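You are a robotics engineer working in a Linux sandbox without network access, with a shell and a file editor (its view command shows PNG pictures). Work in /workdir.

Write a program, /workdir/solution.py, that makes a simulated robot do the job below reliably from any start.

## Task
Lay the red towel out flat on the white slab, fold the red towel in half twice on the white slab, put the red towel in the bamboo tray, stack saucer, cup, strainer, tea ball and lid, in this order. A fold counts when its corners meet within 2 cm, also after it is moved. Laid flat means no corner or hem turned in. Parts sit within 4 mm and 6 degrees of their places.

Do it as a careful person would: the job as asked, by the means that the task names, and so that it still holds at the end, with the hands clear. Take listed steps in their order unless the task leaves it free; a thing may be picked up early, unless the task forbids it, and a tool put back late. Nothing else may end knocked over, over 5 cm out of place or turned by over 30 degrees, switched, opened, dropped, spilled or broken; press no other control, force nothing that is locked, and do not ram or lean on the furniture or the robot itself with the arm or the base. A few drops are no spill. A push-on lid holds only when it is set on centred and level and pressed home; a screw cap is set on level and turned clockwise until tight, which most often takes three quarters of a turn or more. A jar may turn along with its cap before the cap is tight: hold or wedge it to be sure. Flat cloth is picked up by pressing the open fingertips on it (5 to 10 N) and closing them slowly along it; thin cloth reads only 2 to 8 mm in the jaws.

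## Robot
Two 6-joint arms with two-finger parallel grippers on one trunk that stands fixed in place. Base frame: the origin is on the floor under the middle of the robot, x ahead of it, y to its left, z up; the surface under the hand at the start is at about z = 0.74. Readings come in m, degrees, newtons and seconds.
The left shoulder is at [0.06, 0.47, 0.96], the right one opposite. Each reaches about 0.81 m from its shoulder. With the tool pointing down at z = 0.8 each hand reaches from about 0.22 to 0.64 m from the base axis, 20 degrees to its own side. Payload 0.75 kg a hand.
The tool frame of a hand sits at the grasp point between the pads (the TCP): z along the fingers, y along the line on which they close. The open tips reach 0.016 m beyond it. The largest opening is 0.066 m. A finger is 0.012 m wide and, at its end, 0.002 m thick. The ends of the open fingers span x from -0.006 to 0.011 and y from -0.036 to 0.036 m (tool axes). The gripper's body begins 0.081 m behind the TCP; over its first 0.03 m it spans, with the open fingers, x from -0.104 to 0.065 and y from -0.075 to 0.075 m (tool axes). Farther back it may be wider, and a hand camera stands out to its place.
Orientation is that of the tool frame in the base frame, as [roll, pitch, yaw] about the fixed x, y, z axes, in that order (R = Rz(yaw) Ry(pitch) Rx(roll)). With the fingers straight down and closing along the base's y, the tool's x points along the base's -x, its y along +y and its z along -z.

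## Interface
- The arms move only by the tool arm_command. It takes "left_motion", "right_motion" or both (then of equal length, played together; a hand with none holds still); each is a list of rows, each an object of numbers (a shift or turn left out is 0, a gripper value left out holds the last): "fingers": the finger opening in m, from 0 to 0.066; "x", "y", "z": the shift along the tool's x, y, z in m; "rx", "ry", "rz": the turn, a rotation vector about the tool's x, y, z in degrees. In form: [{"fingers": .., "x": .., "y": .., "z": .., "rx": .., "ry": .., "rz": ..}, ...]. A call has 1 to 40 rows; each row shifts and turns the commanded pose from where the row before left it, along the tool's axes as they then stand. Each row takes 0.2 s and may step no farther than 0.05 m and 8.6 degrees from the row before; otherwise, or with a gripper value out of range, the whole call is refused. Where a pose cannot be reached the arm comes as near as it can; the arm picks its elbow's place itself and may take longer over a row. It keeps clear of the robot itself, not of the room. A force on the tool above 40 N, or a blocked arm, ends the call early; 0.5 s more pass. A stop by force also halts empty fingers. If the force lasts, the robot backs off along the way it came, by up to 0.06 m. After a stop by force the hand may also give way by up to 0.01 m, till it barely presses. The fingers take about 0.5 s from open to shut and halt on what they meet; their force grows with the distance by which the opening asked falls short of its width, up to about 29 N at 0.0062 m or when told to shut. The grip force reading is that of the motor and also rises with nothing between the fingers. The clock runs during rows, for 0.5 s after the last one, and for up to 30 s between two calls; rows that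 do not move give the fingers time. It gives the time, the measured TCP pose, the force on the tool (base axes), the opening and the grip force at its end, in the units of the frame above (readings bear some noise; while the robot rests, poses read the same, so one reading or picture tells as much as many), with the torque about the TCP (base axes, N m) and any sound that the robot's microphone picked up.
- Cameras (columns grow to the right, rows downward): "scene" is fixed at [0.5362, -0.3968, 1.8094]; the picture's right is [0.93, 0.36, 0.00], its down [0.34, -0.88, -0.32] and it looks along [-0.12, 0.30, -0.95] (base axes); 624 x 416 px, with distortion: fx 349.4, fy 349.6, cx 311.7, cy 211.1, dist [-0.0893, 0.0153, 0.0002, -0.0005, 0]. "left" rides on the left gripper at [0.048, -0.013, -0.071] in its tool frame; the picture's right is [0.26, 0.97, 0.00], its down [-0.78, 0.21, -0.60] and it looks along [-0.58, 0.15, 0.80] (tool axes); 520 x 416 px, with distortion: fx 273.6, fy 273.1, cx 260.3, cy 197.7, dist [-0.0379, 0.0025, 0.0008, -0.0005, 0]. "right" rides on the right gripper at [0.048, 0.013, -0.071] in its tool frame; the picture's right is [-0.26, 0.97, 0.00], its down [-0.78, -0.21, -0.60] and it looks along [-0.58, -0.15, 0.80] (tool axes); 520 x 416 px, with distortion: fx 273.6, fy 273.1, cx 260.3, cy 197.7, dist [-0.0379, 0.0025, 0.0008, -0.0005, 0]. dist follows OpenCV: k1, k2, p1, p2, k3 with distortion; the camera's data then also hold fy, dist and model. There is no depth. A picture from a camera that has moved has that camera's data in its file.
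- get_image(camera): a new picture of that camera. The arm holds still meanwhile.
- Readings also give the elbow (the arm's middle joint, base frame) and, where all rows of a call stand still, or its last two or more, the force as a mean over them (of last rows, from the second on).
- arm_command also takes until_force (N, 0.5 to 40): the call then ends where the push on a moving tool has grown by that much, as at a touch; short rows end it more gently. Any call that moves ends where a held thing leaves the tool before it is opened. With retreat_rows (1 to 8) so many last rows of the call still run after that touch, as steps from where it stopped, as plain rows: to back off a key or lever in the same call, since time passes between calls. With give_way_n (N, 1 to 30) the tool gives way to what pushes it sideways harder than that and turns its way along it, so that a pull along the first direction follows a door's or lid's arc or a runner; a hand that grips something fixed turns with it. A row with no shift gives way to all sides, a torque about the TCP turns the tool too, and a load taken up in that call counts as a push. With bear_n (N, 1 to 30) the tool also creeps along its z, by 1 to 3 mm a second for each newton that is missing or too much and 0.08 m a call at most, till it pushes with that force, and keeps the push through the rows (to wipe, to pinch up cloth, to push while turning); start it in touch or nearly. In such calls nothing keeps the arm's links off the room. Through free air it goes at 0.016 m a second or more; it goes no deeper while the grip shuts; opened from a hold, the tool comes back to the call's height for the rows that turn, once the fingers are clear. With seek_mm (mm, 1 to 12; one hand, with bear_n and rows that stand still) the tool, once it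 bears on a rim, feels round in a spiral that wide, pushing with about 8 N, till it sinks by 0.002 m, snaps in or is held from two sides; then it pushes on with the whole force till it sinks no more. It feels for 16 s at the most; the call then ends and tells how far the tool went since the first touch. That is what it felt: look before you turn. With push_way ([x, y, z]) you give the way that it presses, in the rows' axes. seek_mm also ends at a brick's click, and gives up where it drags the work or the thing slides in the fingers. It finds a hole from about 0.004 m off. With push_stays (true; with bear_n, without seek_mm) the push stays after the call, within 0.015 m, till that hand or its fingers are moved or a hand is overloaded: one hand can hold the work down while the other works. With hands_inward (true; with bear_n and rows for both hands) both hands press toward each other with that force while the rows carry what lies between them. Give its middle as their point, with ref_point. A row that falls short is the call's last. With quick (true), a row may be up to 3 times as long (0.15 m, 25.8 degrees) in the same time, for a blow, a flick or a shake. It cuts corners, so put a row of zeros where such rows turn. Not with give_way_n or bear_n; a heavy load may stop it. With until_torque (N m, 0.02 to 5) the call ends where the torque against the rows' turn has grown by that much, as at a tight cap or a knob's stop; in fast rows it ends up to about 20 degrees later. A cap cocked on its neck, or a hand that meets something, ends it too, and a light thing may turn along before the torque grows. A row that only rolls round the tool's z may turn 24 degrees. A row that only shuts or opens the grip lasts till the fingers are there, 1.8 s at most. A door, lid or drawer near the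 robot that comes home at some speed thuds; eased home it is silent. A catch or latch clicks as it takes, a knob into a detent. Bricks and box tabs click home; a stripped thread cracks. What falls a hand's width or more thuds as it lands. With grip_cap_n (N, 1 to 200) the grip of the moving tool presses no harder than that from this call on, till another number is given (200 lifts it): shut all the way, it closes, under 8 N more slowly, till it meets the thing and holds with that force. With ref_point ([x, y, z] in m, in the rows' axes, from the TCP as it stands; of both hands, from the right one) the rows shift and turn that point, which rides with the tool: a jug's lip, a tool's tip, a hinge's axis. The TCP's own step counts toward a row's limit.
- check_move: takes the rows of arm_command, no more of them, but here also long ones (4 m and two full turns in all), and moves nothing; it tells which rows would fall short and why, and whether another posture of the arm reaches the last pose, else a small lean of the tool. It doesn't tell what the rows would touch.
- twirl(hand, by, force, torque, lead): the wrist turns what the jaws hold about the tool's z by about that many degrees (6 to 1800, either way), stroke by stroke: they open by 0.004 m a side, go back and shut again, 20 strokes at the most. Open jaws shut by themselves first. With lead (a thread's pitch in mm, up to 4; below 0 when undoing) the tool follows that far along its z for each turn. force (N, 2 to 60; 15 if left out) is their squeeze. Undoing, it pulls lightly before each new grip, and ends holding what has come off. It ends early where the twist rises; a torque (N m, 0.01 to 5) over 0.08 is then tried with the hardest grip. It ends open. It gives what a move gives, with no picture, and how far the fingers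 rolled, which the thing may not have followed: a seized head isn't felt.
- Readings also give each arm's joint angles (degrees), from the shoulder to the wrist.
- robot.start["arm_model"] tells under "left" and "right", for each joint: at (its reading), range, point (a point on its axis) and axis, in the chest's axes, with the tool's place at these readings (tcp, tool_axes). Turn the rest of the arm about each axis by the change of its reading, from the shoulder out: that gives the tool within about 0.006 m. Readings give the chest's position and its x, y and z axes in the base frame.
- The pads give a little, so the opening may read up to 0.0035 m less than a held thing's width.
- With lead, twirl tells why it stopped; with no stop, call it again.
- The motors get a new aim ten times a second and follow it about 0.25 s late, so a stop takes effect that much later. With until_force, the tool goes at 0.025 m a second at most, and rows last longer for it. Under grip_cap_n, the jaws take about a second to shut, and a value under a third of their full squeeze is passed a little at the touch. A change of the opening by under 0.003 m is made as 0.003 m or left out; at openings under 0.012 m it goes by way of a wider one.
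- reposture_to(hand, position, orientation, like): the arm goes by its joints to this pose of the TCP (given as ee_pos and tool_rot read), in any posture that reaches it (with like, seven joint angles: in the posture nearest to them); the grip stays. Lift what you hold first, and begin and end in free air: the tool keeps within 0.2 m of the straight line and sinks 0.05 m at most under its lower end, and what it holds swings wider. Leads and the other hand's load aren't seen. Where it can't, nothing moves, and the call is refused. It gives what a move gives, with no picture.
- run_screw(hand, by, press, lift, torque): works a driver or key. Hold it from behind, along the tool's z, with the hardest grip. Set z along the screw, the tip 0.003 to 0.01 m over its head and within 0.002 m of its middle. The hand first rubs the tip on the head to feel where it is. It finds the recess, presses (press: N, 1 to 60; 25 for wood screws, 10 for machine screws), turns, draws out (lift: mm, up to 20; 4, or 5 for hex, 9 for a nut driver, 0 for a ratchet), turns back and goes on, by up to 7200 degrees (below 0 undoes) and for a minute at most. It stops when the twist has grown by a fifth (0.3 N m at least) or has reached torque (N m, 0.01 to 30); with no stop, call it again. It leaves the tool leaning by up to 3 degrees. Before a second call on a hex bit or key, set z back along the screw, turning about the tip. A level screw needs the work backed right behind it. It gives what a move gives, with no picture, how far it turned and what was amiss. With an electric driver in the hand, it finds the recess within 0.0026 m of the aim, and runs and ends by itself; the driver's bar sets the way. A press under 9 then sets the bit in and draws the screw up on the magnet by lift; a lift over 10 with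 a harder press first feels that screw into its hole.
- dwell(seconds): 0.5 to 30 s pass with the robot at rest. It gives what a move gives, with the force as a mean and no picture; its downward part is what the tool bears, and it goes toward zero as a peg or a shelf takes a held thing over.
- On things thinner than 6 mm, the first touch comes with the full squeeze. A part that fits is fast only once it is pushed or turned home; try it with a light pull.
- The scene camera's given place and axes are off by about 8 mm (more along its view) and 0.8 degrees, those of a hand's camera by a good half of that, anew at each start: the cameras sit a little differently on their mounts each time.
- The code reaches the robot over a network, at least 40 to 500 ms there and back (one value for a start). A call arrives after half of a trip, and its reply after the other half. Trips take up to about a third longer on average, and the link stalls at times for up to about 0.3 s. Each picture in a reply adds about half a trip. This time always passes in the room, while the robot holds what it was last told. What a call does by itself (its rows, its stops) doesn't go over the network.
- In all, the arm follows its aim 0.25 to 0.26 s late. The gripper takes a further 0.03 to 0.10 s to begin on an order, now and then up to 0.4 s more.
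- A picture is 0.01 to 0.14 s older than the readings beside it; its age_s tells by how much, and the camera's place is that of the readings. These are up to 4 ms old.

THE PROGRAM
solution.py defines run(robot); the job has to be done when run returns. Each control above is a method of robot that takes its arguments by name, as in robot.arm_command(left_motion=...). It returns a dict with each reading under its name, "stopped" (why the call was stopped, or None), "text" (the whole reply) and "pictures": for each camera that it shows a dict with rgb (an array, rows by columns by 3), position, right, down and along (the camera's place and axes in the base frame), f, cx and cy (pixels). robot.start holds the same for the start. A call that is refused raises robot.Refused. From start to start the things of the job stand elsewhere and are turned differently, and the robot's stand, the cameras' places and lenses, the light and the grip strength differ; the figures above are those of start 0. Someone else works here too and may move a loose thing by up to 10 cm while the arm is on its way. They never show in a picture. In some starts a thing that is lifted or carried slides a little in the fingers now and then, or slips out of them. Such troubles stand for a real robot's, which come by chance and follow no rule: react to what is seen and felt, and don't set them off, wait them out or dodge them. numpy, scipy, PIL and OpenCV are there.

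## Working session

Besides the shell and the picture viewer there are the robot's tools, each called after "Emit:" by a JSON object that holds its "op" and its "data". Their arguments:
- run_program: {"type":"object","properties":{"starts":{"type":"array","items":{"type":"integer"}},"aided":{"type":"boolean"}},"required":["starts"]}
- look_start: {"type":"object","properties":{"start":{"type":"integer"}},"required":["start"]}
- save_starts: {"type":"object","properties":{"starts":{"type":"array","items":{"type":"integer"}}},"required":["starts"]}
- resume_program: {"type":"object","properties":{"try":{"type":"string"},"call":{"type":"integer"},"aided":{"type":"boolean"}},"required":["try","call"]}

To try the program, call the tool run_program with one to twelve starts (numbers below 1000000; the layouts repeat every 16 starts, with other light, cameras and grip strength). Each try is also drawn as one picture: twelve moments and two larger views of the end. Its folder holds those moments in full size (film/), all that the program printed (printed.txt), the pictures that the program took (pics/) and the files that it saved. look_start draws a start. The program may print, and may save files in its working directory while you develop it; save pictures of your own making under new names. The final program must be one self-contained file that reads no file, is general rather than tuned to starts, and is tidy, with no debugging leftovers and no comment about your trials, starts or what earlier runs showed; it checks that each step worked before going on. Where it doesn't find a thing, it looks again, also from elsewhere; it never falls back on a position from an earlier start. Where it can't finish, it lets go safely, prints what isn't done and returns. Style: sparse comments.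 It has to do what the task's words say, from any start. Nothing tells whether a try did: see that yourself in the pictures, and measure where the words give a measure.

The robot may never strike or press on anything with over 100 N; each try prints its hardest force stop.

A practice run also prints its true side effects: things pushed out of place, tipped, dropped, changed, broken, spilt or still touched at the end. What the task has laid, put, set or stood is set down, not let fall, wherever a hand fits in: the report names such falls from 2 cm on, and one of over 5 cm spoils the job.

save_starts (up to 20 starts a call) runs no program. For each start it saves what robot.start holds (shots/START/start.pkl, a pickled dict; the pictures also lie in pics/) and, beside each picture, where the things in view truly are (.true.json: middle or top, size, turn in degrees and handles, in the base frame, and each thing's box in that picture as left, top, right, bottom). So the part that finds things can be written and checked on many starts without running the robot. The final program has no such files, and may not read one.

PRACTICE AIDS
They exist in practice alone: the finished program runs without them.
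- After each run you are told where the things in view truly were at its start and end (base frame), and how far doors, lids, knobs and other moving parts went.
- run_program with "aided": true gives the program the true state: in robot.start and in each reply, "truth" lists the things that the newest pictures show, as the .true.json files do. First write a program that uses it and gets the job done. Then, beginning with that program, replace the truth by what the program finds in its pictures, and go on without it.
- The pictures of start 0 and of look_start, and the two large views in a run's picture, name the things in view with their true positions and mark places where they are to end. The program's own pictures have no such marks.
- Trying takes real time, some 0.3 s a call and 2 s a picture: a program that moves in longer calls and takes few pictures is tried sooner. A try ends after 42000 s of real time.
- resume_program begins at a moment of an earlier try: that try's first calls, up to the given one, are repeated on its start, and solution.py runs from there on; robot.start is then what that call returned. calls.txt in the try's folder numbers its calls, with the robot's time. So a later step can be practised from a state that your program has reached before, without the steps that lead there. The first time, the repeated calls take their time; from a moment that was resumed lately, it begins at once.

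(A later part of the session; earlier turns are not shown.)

View /workdir/v/m2.png

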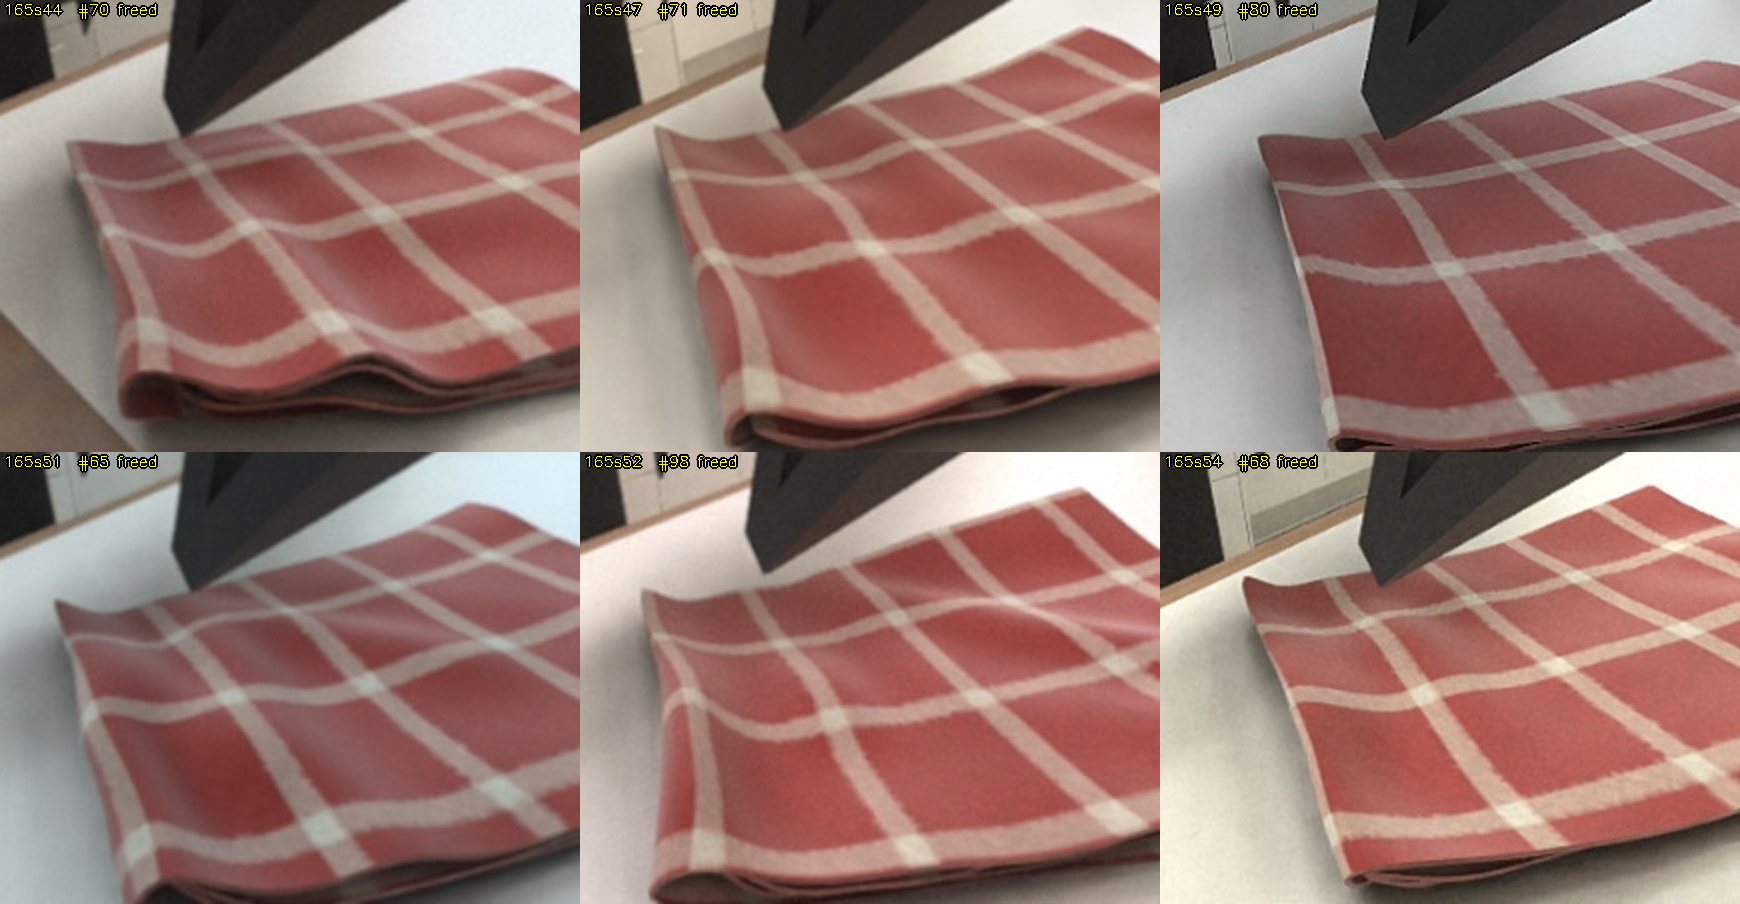

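View /workdir/v/m.png

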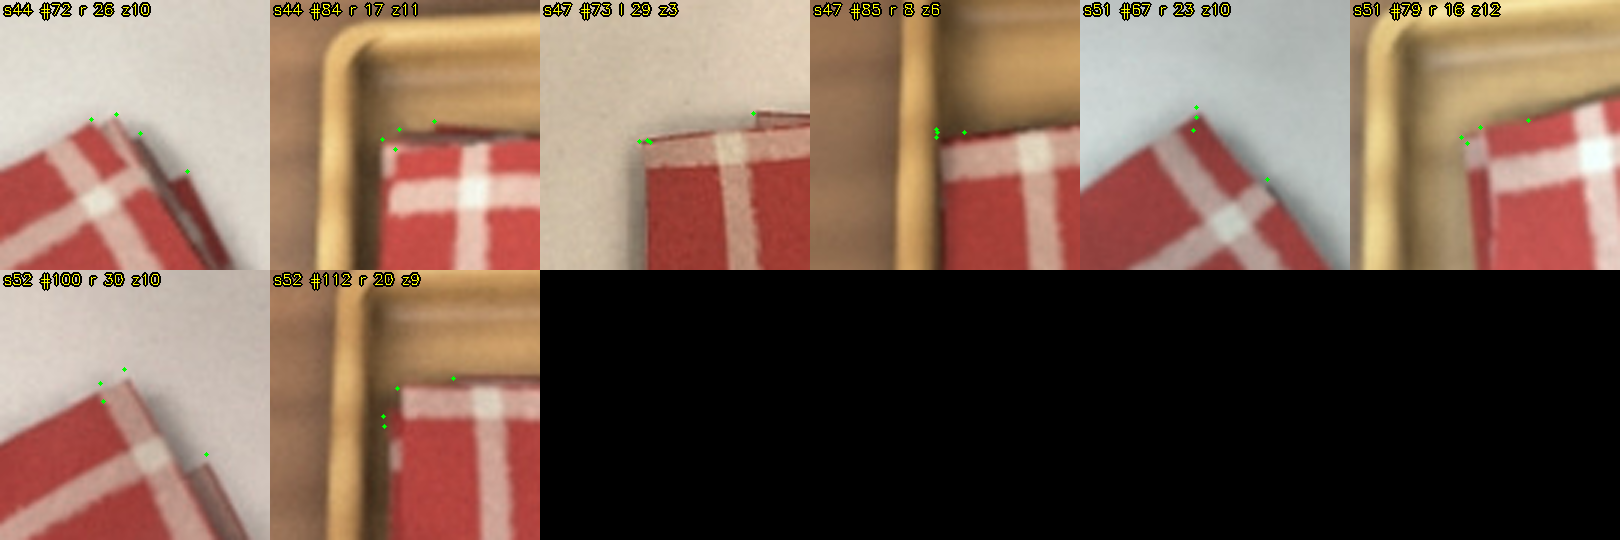

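View /workdir/runs/165_start51/film.png

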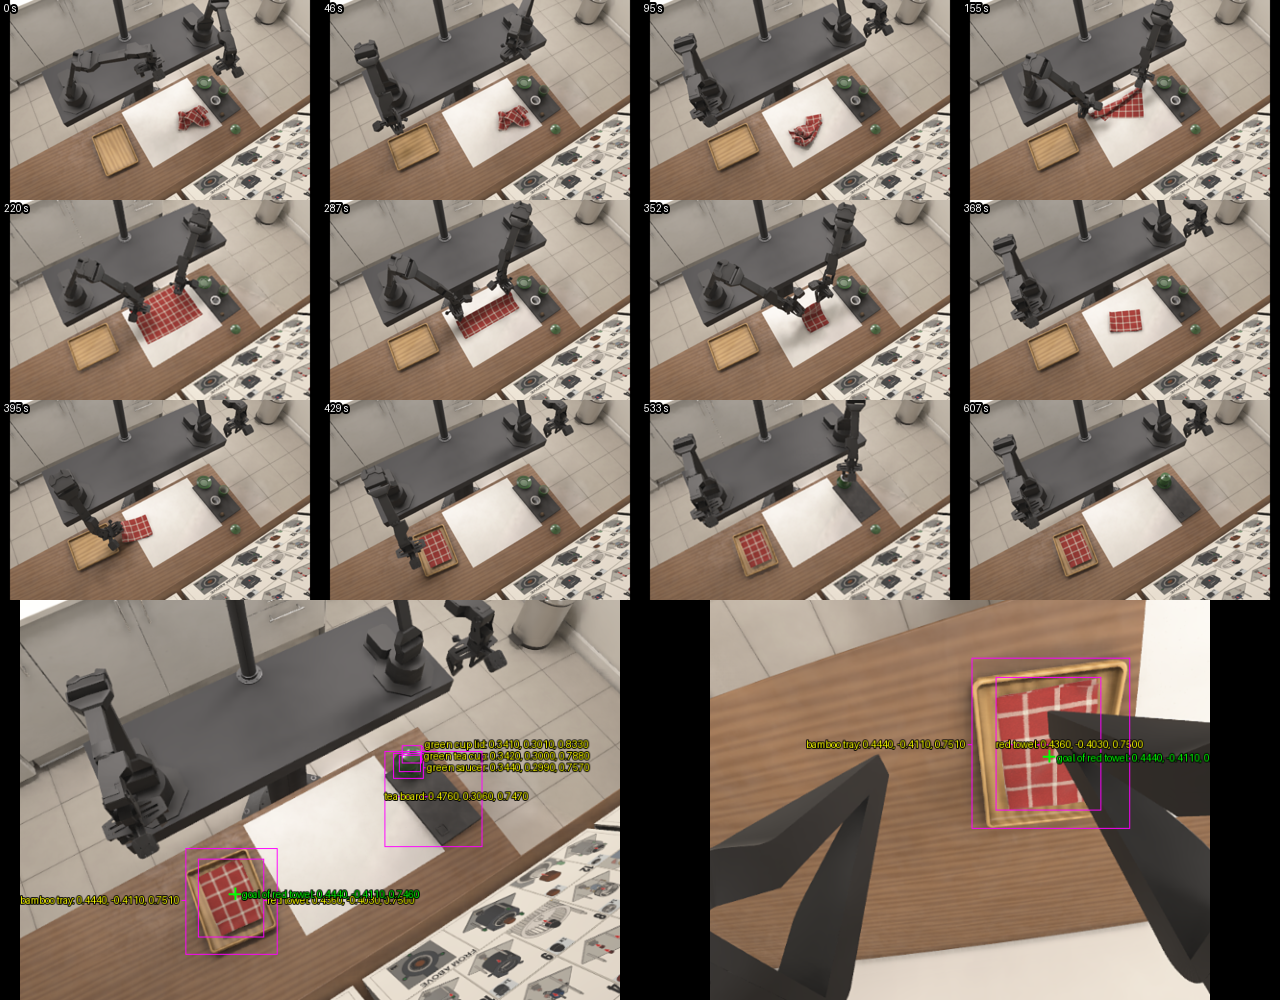

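```bash
cd /workdir && T=hang,touch,laid,freed,FOLD2 python3 d3.py 151 156 158 160 161 163 164 | cut -c1-175; T=touch,steered,entry,down python3 d3.py 165 | cut -c1-175; grep -h flung runs/165*/mine.txt | sort | uniq -c
```

```text
== hang x [-260. -267. -275. -287.] y [30. 29. 67. 77.] z [61. 34. 37. 72.] all [41, 33, 37, 22, 44, 52, 38, 37, 34, 69, 456, 68, 18, 42, 26, 454, 21, 86, 61, 40]
   156s2  -198 -200 -217 -236 |    44   44   39   37 |     6    9    9   19 | 41  hands [-200, -43, 207] [-205, 46, 192] 0.0041 0.0035
   158s14  -198 -207 -210 -229 |    66   65   64   78 |    32   25   27   34 | 33  hands [-199, -42, 211] [-204, 46, 212] 0.004 0.0026
   158s15  -196 -199 -214 -229 |    62   67   51   54 |    31   19   21   35 | 37  hands [-200, -42, 211] [-201, 47, 206] 0.002 0.0029
   158s17  -201 -208 -209 -213 |    54   59   52   69 |    22   20   18   32 | 22  hands [-196, -37, 212] [-204, 46, 209] 0.0042 0.0044
   158s18  -196 -201 -225 -235 |    59   60   60   64 |    18   21   26   37 | 44  hands [-201, -44, 210] [-202, 46, 205] 0.0038 0.0032
   158s20  -182 -198 -222 -233 |    59   52   53   54 |    22   20   21   29 | 52  hands [-201, -43, 210] [-203, 47, 207] 0.0036 0.004
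   158s22  -186 -214 -210 -222 |    64   56   52   55 |    19   17   15   26 | 38  hands [-200, -44, 209] [-201, 47, 202] 0.0034 0.003
   161s33  -290 -299 -292 -314 |    67   83   51   78 |    43   61   45   59 | 37  hands [-288, -39, 227] [-294, 47, 228] 0.0039 0.0032
   161s34  -280 -300 -299 -303 |    56   60   54   69 |    37   38   45   57 | 34  hands [-291, -43, 227] [-294, 47, 221] 0.0031 0.0031
   161s36  -279 -280 -294 -325 |    23   31   62   74 |    51   48   43   57 | 69  hands [-286, -39, 226] [-293, 46, 227] 0.0038 0.0034
   161s36  -323 -318 -329 -348 |  -187 -208  176  183 |   289   49   55  281 | 456  hands [-330, -150, 270] [-329, 150, 279] 0.0023 0.0023
   161s36  -297 -307 -315 -289 |    60   61   56   95 |    42   38   44   93 | 68  hands [-288, -40, 226] [-293, 47, 224] 0.0034 0.003
   161s38  -289 -290 -296 -306 |    69   67   66   69 |    44   42   48   51 | 18  hands [-289, -42, 225] [-294, 47, 224] 0.0037 0.003
   161s40  -289 -286 -294 -310 |    36   42   38   71 |    49   46   52   59 | 42  hands [-289, -42, 227] [-294, 48, 227] 0.0034 0.0031
   161s41  -301 -312 -312 -321 |    66   61   60   61 |    44   45   43   60 | 26  hands [-294, -48, 228] [-295, 45, 229] 0.0033 0.003
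   161s41  -345 -343 -321 -346 |  -197 -202  183  178 |   299   61   51  285 | 454  hands [-331, -176, 283] [-333, 170, 274] 0.0023 0.002
   161s42  -295 -295 -299 -306 |    63   61   58   69 |    45   40   41   56 | 21  hands [-290, -42, 227] [-293, 47, 227] 0.0033 0.0041
   161s43  -294 -293 -314 -316 |    22    5   55   79 |    39   23   46   62 | 86  hands [-288, -38, 225] [-291, 49, 214] 0.0035 0.0024
   163s34  -266 -293 -314 -324 |    58   64   44   47 |    46   38   44   62 | 61  hands [-294, -47, 225] [-292, 45, 224] 0.002 0.0035
   164s43  -292 -298 -323 -330 |    55   51   64   62 |    42   27   53   50 | 40  hands [-296, -44, 226] [-295, 50, 223] 0.002 0.0029
== touch x [-189. -211. -213. -195.] y [45. 39. 83. 89.] z [15.  2.  5. 19.] all [13, 26, 41, 12, 14, 12, 18, 49, 10, 89, 429, 64, 16, 38, 13, 419, 12, 88, 21, 36]
   156s2  -240 -244 -246 -241 |    75   71   69   69 |     1    2    9   13 | 13  hands [-118, -46, 93] [-116, 45, 95] 0.0041 0.0032
   158s14  -214 -233 -241 -239 |    80   76   79   85 |     1    1    1    5 | 26  hands [-116, -44, 91] [-112, 45, 96] 0.004 0.0026
   158s15  -210 -241 -243 -234 |    90   74   65   64 |     5    1    6   14 | 41  hands [-110, -46, 94] [-116, 44, 99] 0.002 0.0029
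   158s17  -235 -241 -247 -239 |    71   68   70   79 |     1    1    2    1 | 12  hands [-110, -45, 95] [-111, 42, 95] 0.0042 0.0043
   158s18  -227 -229 -229 -221 |    94   92   94   93 |     1    2   14   14 | 14  hands [-120, -46, 88] [-122, 45, 97] 0.0038 0.003
   158s20  -243 -251 -253 -250 |    63   54   60   59 |     1    1    2   10 | 12  hands [-114, -47, 94] [-119, 43, 94] 0.0036 0.004
   158s22  -230 -239 -244 -235 |    92   88   82   86 |     1    6    6    7 | 18  hands [-119, -46, 90] [-115, 45, 97] 0.0034 0.0028
   161s33  -178 -167 -208 -192 |    86   93   66   84 |     1    3    1    1 | 49  hands [-81, -42, 94] [-83, 45, 95] 0.0037 0.003
   161s34  -178 -183 -185 -177 |    76   77   71   77 |     1    3    4    3 | 10  hands [-80, -46, 97] [-79, 46, 99] 0.0031 0.0031
   161s36  -147 -163 -191 -190 |     0   -8   75   76 |     1    1    1   12 | 89  hands [-79, -45, 91] [-82, 42, 96] 0.0034 0.0034
   161s36  -124 -234 -229 -131 |  -188 -214  175  184 |   149    1    1  123 | 429  hands [-117, -150, 130] [-115, 152, 127] 0.0023 0.0023
   161s36  -181 -193 -201 -151 |    86   84   74  113 |     1    2   13    1 | 64  hands [-81, -44, 90] [-84, 45, 97] 0.0034 0.0034
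   161s38  -179 -184 -191 -193 |    76   70   69   69 |     3    4    5    6 | 16  hands [-82, -43, 99] [-83, 47, 100] 0.0035 0.0027
   161s40  -171 -190 -180 -180 |    53   52   53   89 |     1    2    1    1 | 38  hands [-78, -43, 90] [-77, 47, 94] 0.0034 0.0031
   161s41  -185 -192 -196 -187 |    83   76   79   80 |     1    5    7    6 | 13  hands [-78, -46, 91] [-77, 48, 94] 0.0033 0.003
   161s41  -132 -247 -226 -128 |  -195 -187  196  181 |   125    7    9  130 | 419  hands [-112, -176, 119] [-111, 171, 128] 0.002 0.002
   161s42  -189 -199 -201 -193 |    68   61   65   70 |     1    2    4    6 | 12  hands [-83, -45, 93] [-90, 44, 97] 0.0033 0.0041
   161s43  -173 -206 -177 -156 |    50   22   76   95 |     1    1    1    7 | 88  hands [-79, -47, 102] [-82, 42, 105] 0.0033 0.0024
   163s34  -174 -181 -184 -178 |    67   65   55   53 |     1    1   15   17 | 21  hands [-78, -45, 96] [-87, 45, 103] 0.002 0.0035
   164s43  -164 -196 -179 -190 |    82   66   80   81 |     3    1    1    9 | 36  hands [-77, -41, 89] [-82, 43, 101] 0.0018 0.0029
== laid x [-166. -177. -180. -173.] y [67. 60. 65. 74.] z [1. 2. 5. 7.] all [13, 24, 41, 12, 14, 11, 17, 50, 12, 86, 62, 17, 55, 17, 12, 92, 24, 34]
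   156s2  -186 -188 -190 -185 |    68   65   63   63 |     1    2    9   13 | 13  hands [-6, -44, 13] [-8, 48, 10] 0.0046 0.0026
   158s14  -169 -185 -193 -191 |    59   53   54   59 |     1    1    1    5 | 24  hands [-2, -46, 14] [-11, 43, 17] 0.0041 0.0028
   158s15  -150 -180 -181 -173 |    86   68   59   58 |     5    1    6   13 | 41  hands [-7, -44, 9] [-5, 46, 10] 0.0019 0.0027
   158s17  -174 -180 -187 -179 |    77   73   75   81 |     1    1    2    1 | 12  hands [-7, -42, 12] [-6, 45, 16] 0.0042 0.0046
   158s18  -168 -169 -170 -163 |    74   71   72   71 |     1    2   14   14 | 14  hands [3, -47, 15] [0, 45, 16] 0.0041 0.0032
   158s20  -168 -176 -177 -174 |    84   76   82   79 |     1    1    3   10 | 11  hands [-5, -44, 10] [-2, 47, 17] 0.0036 0.004
   158s22  -177 -183 -189 -179 |    73   69   62   65 |     1    7    6    7 | 17  hands [-3, -48, 13] [-7, 44, 16] 0.0036 0.0032
   161s33  -167 -157 -194 -182 |    72   78   45   66 |     1    3    1    1 | 50  hands [-5, -44, 16] [-6, 43, 16] 0.004 0.003
   161s34  -176 -181 -182 -172 |    71   72   66   73 |     1    3    4    3 | 12  hands [-6, -47, 10] [-10, 43, 17] 0.0035 0.0035
   161s36  -136 -150 -181 -180 |     2   -5   74   75 |     1    1    1   12 | 86  hands [-5, -45, 15] [-2, 44, 15] 0.0034 0.0034
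   161s36  -165 -174 -181 -138 |    72   67   57  100 |     1    1   12    1 | 62  hands [-2, -47, 17] [-5, 45, 16] 0.0034 0.003
   161s38  -166 -172 -179 -181 |    73   67   66   65 |     3    3    5    6 | 17  hands [-3, -46, 10] [-4, 43, 12] 0.004 0.003
   161s40  -158 -175 -162 -162 |    38   33   38   86 |     1    1    1    1 | 55  hands [-9, -47, 17] [-8, 42, 14] 0.0034 0.0031
   161s41  -174 -184 -189 -181 |    78   71   72   74 |     1    5    7    7 | 17  hands [-7, -44, 12] [-9, 45, 16] 0.004 0.003
   161s42  -164 -174 -175 -168 |    70   63   67   70 |     1    2    4    6 | 12  hands [1, -45, 16] [1, 46, 18] 0.0033 0.0041
   161s43  -174 -202 -180 -162 |    47   14   70   97 |     1    1    1    7 | 92  hands [-8, -42, 12] [-5, 45, 8] 0.0037 0.0024
   163s34  -165 -175 -177 -172 |    75   71   62   60 |     1    1   15   18 | 24  hands [-7, -44, 13] [-2, 43, 12] 0.002 0.0035
   164s43  -144 -174 -158 -169 |    83   69   83   84 |     3    1    2    8 | 34  hands [-4, -48, 18] [-6, 44, 12] 0.0018 0.0029
== freed x [-155. -168. -171. -161.] y [81. 75. 82. 92.] z [2. 2. 5. 7.] all [14, 27, 44, 18, 15, 17, 54, 22, 87, 59, 20, 61, 16, 17, 101, 22, 33]
   156s2  -182 -185 -186 -177 |    82   78   77   80 |     1    2   10   13 | 14  hands [15, -47, 64] [28, 52, 72] 0.0499 0.0502
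   158s14  -166 -182 -185 -167 |    79   76   81   99 |     1    2    1    3 | 27  hands [14, -45, 62] [37, 50, 66] 0.0504 0.0505
   158s15  -139 -170 -175 -168 |    97   81   72   71 |     6    1    5   12 | 44  hands [20, -47, 68] [31, 50, 72] 0.0498 0.0503
   158s17  -140 -148 -157 -151 |   122  120  124  127 |     1    1    2    2 | 18  hands [4, -42, 58] [39, 59, 69] 0.0504 0.0497
   158s18  -180 -183 -186 -175 |    63   60   62   65 |     1    2   14   13 | 15  hands [20, -47, 67] [31, 48, 68] 0.0502 0.0497
   158s20  -156 -166 -169 -168 |    91   83   89   85 |     1    1    2   10 | 17  hands [15, -46, 65] [30, 47, 70] 0.0502 0.0504
   161s33  -141 -134 -181 -165 |   108  111   85  103 |     1    3    1    1 | 54  hands [9, -44, 58] [35, 50, 67] 0.0495 0.0498
   161s34  -176 -182 -182 -166 |    70   71   65   80 |     1    3    4    1 | 22  hands [19, -46, 64] [33, 47, 65] 0.0503 0.0499
   161s36  -126 -140 -167 -166 |    18   12   94   95 |     1    1    1   12 | 87  hands [11, -43, 65] [35, 57, 71] 0.0505 0.0498
   161s36  -154 -165 -174 -129 |    99   97   87  122 |     1    1   13    1 | 59  hands [15, -42, 68] [33, 50, 70] 0.0502 0.0498
   161s38  -150 -159 -167 -169 |   102   97   99   98 |     3    3    4    5 | 20  hands [15, -47, 63] [32, 50, 70] 0.05 0.0505
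   161s40  -148 -166 -147 -147 |    44   41   50   99 |     1    1    1    1 | 61  hands [16, -49, 61] [31, 53, 72] 0.0501 0.0496
   161s41  -184 -192 -197 -182 |    60   52   53   56 |     1    5    7    7 | 16  hands [22, -51, 66] [27, 42, 68] 0.0498 0.0502
   161s42  -145 -160 -162 -156 |    98   93   96   98 |     1    2    3    6 | 17  hands [17, -47, 64] [33, 47, 66] 0.05 0.0496
   161s43  -164 -198 -167 -137 |    68   39   91  120 |     1    1    1    7 | 101  hands [14, -46, 61] [33, 59, 73] 0.0499 0.0504
   163s34  -159 -169 -173 -166 |    82   79   70   68 |     1    1   14   17 | 22  hands [21, -49, 63] [29, 45, 71] 0.0503 0.0499
   164s43  -120 -152 -136 -149 |    97   89   98  100 |     3    1    2    9 | 33  hands [19, -47, 66] [30, 46, 68] 0.0499 0.0495
== FOLD2 x [-94. -97. -99. -93.] y [68. 64. 66. 67.] z [ 7.  8. 13. 18.] all [14, 17, 15, 11, 10]
   156s2  -101 -102 -102  -94 |    69   67   64   67 |     7    8   16   19 | 14 
   158s17   -94  -96 -101  -96 |    65   65   65   69 |     7    8   10   23 | 17 
   158s18   -95  -98  -98  -88 |    67   64   66   66 |     7    8   20   19 | 15 
   158s20   -89  -94  -95  -92 |    70   64   69   66 |     7    7    9   17 | 11 
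   161s42   -89  -97  -99  -94 |    68   62   66   67 |     7    8   10   12 | 10 
== touch x [-177. -182. -184. -187.] y [59. 54. 87. 88.] z [ 2. 12. 16.  8.] all [18, 22, 23, 24, 17, 13, 13, 424, 19, 28, 23, 30]
   165s44  -182 -186 -187 -188 |    89   85   83   76 |     1    2    9   12 | 18  hands [-82, -44, 94] [-85, 48, 97] 0.0042 0.0036
   165s45  -179 -194 -195 -190 |    84   73   70   78 |     1    5    9    9 | 22  hands [-80, -44, 98] [-82, 47, 101] 0.0036 0.0029
   165s46  -170 -177 -168 -174 |    67   63   59   81 |     2    2    5    5 | 23  hands [-77, -46, 97] [-78, 44, 97] 0.0022 0.0041
   165s47  -166 -189 -189 -185 |    85   78   79   82 |     1    1    4    5 | 24  hands [-80, -43, 100] [-83, 49, 103] 0.0035 0.0032
   165s48  -165 -180 -181 -171 |    81   74   80   82 |     2    1    3    7 | 17  hands [-81, -40, 97] [-78, 43, 102] 0.004 0.0022
   165s49  -190 -196 -202 -200 |    84   83   82   79 |     2    4    4    6 | 13  hands [-80, -45, 89] [-81, 47, 95] 0.0038 0.0034
   165s50  -173 -178 -179 -172 |    81   78   79   76 |     1    1   12   13 | 13  hands [-82, -47, 96] [-78, 45, 98] 0.0036 0.0046
   165s50  -227 -120 -137 -226 |  -192 -185  205  192 |     1  124  122    1 | 424  hands [-119, -167, 134] [-119, 176, 128] 0.0023 0.0023
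   165s51  -170 -188 -188 -181 |    84   80   82   82 |     2    1    2   13 | 19  hands [-81, -47, 94] [-78, 45, 96] 0.0036 0.003
   165s52  -164 -190 -190 -183 |    85   74   74   81 |     1    1    8   12 | 28  hands [-80, -47, 98] [-81, 47, 98] 0.0034 0.0026
   165s54  -169 -187 -192 -188 |    73   66   72   73 |     3    1    1    6 | 23  hands [-81, -46, 99] [-85, 44, 102] 0.0037 0.005
   165s55  -170 -197 -196 -186 |    87   80   74   78 |     2    5   10    6 | 30  hands [-83, -44, 100] [-79, 45, 100] 0.0018 0.0031
== steered x [-158. -175. -176. -173.] y [74. 68. 67. 70.] z [1. 2. 6. 8.] all [24, 23, 23, 28, 18, 18, 15, 24, 30, 22, 33]
   165s44  -155 -169 -171 -172 |    80   76   73   67 |     1    1    9   11 | 24  hands [-4, -44, 8] [-5, 35, 7] 0.0039 0.0036
   165s45  -175 -189 -190 -183 |    72   60   58   66 |     1    5    9    8 | 23  hands [-5, -44, 6] [-2, 37, 7] 0.0036 0.0022
   165s46  -170 -177 -168 -178 |    46   43   40   60 |     1    2    4    3 | 23  hands [-5, -43, 6] [-5, 38, 8] 0.0019 0.004
   165s47  -150 -177 -178 -178 |    68   61   61   61 |     1    1    2    4 | 28  hands [-1, -46, 6] [-5, 30, 8] 0.0038 0.0035
   165s48  -145 -162 -162 -153 |    85   81   88   88 |     1    1    3    7 | 18  hands [-7, -42, 6] [-1, 38, 7] 0.004 0.0022
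   165s49  -158 -167 -176 -175 |    79   77   76   74 |     1    3    3    5 | 18  hands [-6, -44, 8] [-3, 35, 9] 0.0038 0.0034
   165s50  -166 -172 -174 -168 |    71   67   67   64 |     1    1   11   14 | 15  hands [-2, -46, 6] [-4, 39, 7] 0.0036 0.005
   165s51  -152 -174 -176 -172 |    77   71   73   72 |     1    1    2   11 | 24  hands [-4, -45, 7] [-5, 34, 7] 0.0039 0.0031
   165s52  -153 -179 -179 -176 |    81   68   68   75 |     1    1    7   11 | 30  hands [-4, -43, 7] [-5, 37, 9] 0.0036 0.0026
   165s54  -163 -182 -186 -181 |    63   55   61   61 |     2    1    1    6 | 22  hands [-3, -44, 6] [-4, 37, 9] 0.0036 0.0047
   165s55  -149 -174 -174 -165 |    93   87   74   79 |     5    9   13    9 | 33  hands [-8, -42, 5] [-2, 41, 8] 0.0018 0.0034
== entry x [-147. -163. -165. -161.] y [81. 76. 75. 78.] z [2. 3. 6. 8.] all [25, 24, 24, 28, 17, 20, 14, 24, 30, 21, 32]
   165s44  -147 -162 -167 -167 |    90   87   83   78 |     1    1    9   11 | 25  hands [-799, -189, 293] [-5, 0, 50] 0.066 0.0039
   165s45  -162 -177 -178 -164 |    77   65   62   74 |     1    6   10    7 | 24  hands [-801, -242, 287] [-4, -2, 48] 0.0655 0.0034
   165s46  -153 -161 -151 -160 |    64   62   57   80 |     1    2    4    4 | 24  hands [-810, -176, 288] [-1, 0, 52] 0.0658 0.0035
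   165s47  -152 -176 -178 -176 |    65   57   56   56 |     1    1    3    5 | 28  hands [-797, -213, 287] [-3, -2, 48] 0.0659 0.0032
   165s48  -135 -152 -152 -143 |    88   82   89   90 |     1    1    3    7 | 17  hands [-810, -172, 293] [-3, -2, 52] 0.0655 0.0029
   165s49  -140 -150 -160 -159 |    97   97   97   94 |     2    4    3    5 | 20  hands [-801, -97, 295] [-3, -2, 51] 0.0655 0.0042
   165s50  -155 -162 -165 -159 |    79   75   75   72 |     1    1   11   13 | 14  hands [-804, -188, 290] [-2, -1, 52] 0.066 0.0043
   165s51  -132 -153 -156 -152 |    87   82   84   83 |     1    1    2   11 | 24  hands [-805, -182, 292] [-3, -2, 49] 0.0659 0.0033
   165s52  -137 -162 -164 -160 |    89   78   78   84 |     1    1    7   11 | 30  hands [-803, -171, 293] [-4, 0, 51] 0.066 0.0031
   165s54  -161 -179 -182 -177 |    60   53   59   59 |     2    1    1    6 | 21  hands [-807, -220, 289] [-5, -1, 49] 0.0658 0.0043
   165s55  -140 -164 -165 -156 |    99   94   81   86 |     5    9   13    9 | 32  hands [-806, -177, 291] [-1, -3, 53] 0.066 0.0021
== down x [-108. -117. -117. -113.] y [67. 63. 62. 65.] z [ 7. 10. 14. 16.] all [17, 20, 22, 10, 16, 11, 13, 18, 20, 14, 30]
   165s44  -107 -116 -119 -116 |    75   73   69   65 |     7    7   14   18 | 17  hands [-999, -189, 293] [66, 0, 10] 0.066 0.0045
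   165s45  -113 -126 -124 -112 |    76   63   62   72 |     7   13   16   12 | 20  hands [-1001, -242, 287] [65, 4, 12] 0.0655 0.0046
   165s46  -111 -112 -102 -113 |    51   50   46   66 |     7    8   10   12 | 22  hands [-1010, -176, 288] [72, 4, 12] 0.0658 0.0038
   165s47  -118 -125 -125 -124 |    56   55   54   52 |     7   12   14   15 | 10  hands [-997, -213, 287] [65, 4, 12] 0.0659 0.0043
   165s48   -95 -110 -110 -102 |    73   68   75   76 |     7    7    9   13 | 16  hands [-1010, -171, 294] [69, 1, 11] 0.0655 0.004
   165s49  -109 -114 -120 -118 |    75   74   74   70 |     8   10   10   12 | 11  hands [-1001, -97, 295] [65, 1, 14] 0.0655 0.0046
   165s50  -106 -110 -111 -105 |    72   69   70   67 |     7    7   17   19 | 13  hands [-1004, -188, 290] [72, 1, 11] 0.066 0.0043
   165s51   -95 -110 -111 -108 |    68   64   64   64 |     7    8   10   19 | 18  hands [-1005, -182, 292] [67, 2, 12] 0.0659 0.0046
   165s52  -102 -120 -120 -117 |    71   60   61   65 |     7    7   12   16 | 20  hands [-1003, -171, 293] [63, 3, 13] 0.066 0.0039
   165s54  -124 -126 -126 -123 |    45   45   51   50 |    10   18   23   23 | 14  hands [-1007, -220, 289] [63, 1, 12] 0.0658 0.0048
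   165s55  -103 -123 -122 -101 |    78   71   58   69 |     8   15   20   14 | 30  hands [-1006, -177, 291] [74, -3, 13] 0.066 0.0021
      4    flung 1.1
      8    flung 1.2
      4    flung 1.3
      6    flung 1.4
      2    flung 1.5
      2    flung 1.6
      5    flung 1.7
      1    flung 1.8
      1    flung 1.9
      1    flung 2.0
      1    flung 2.1
```

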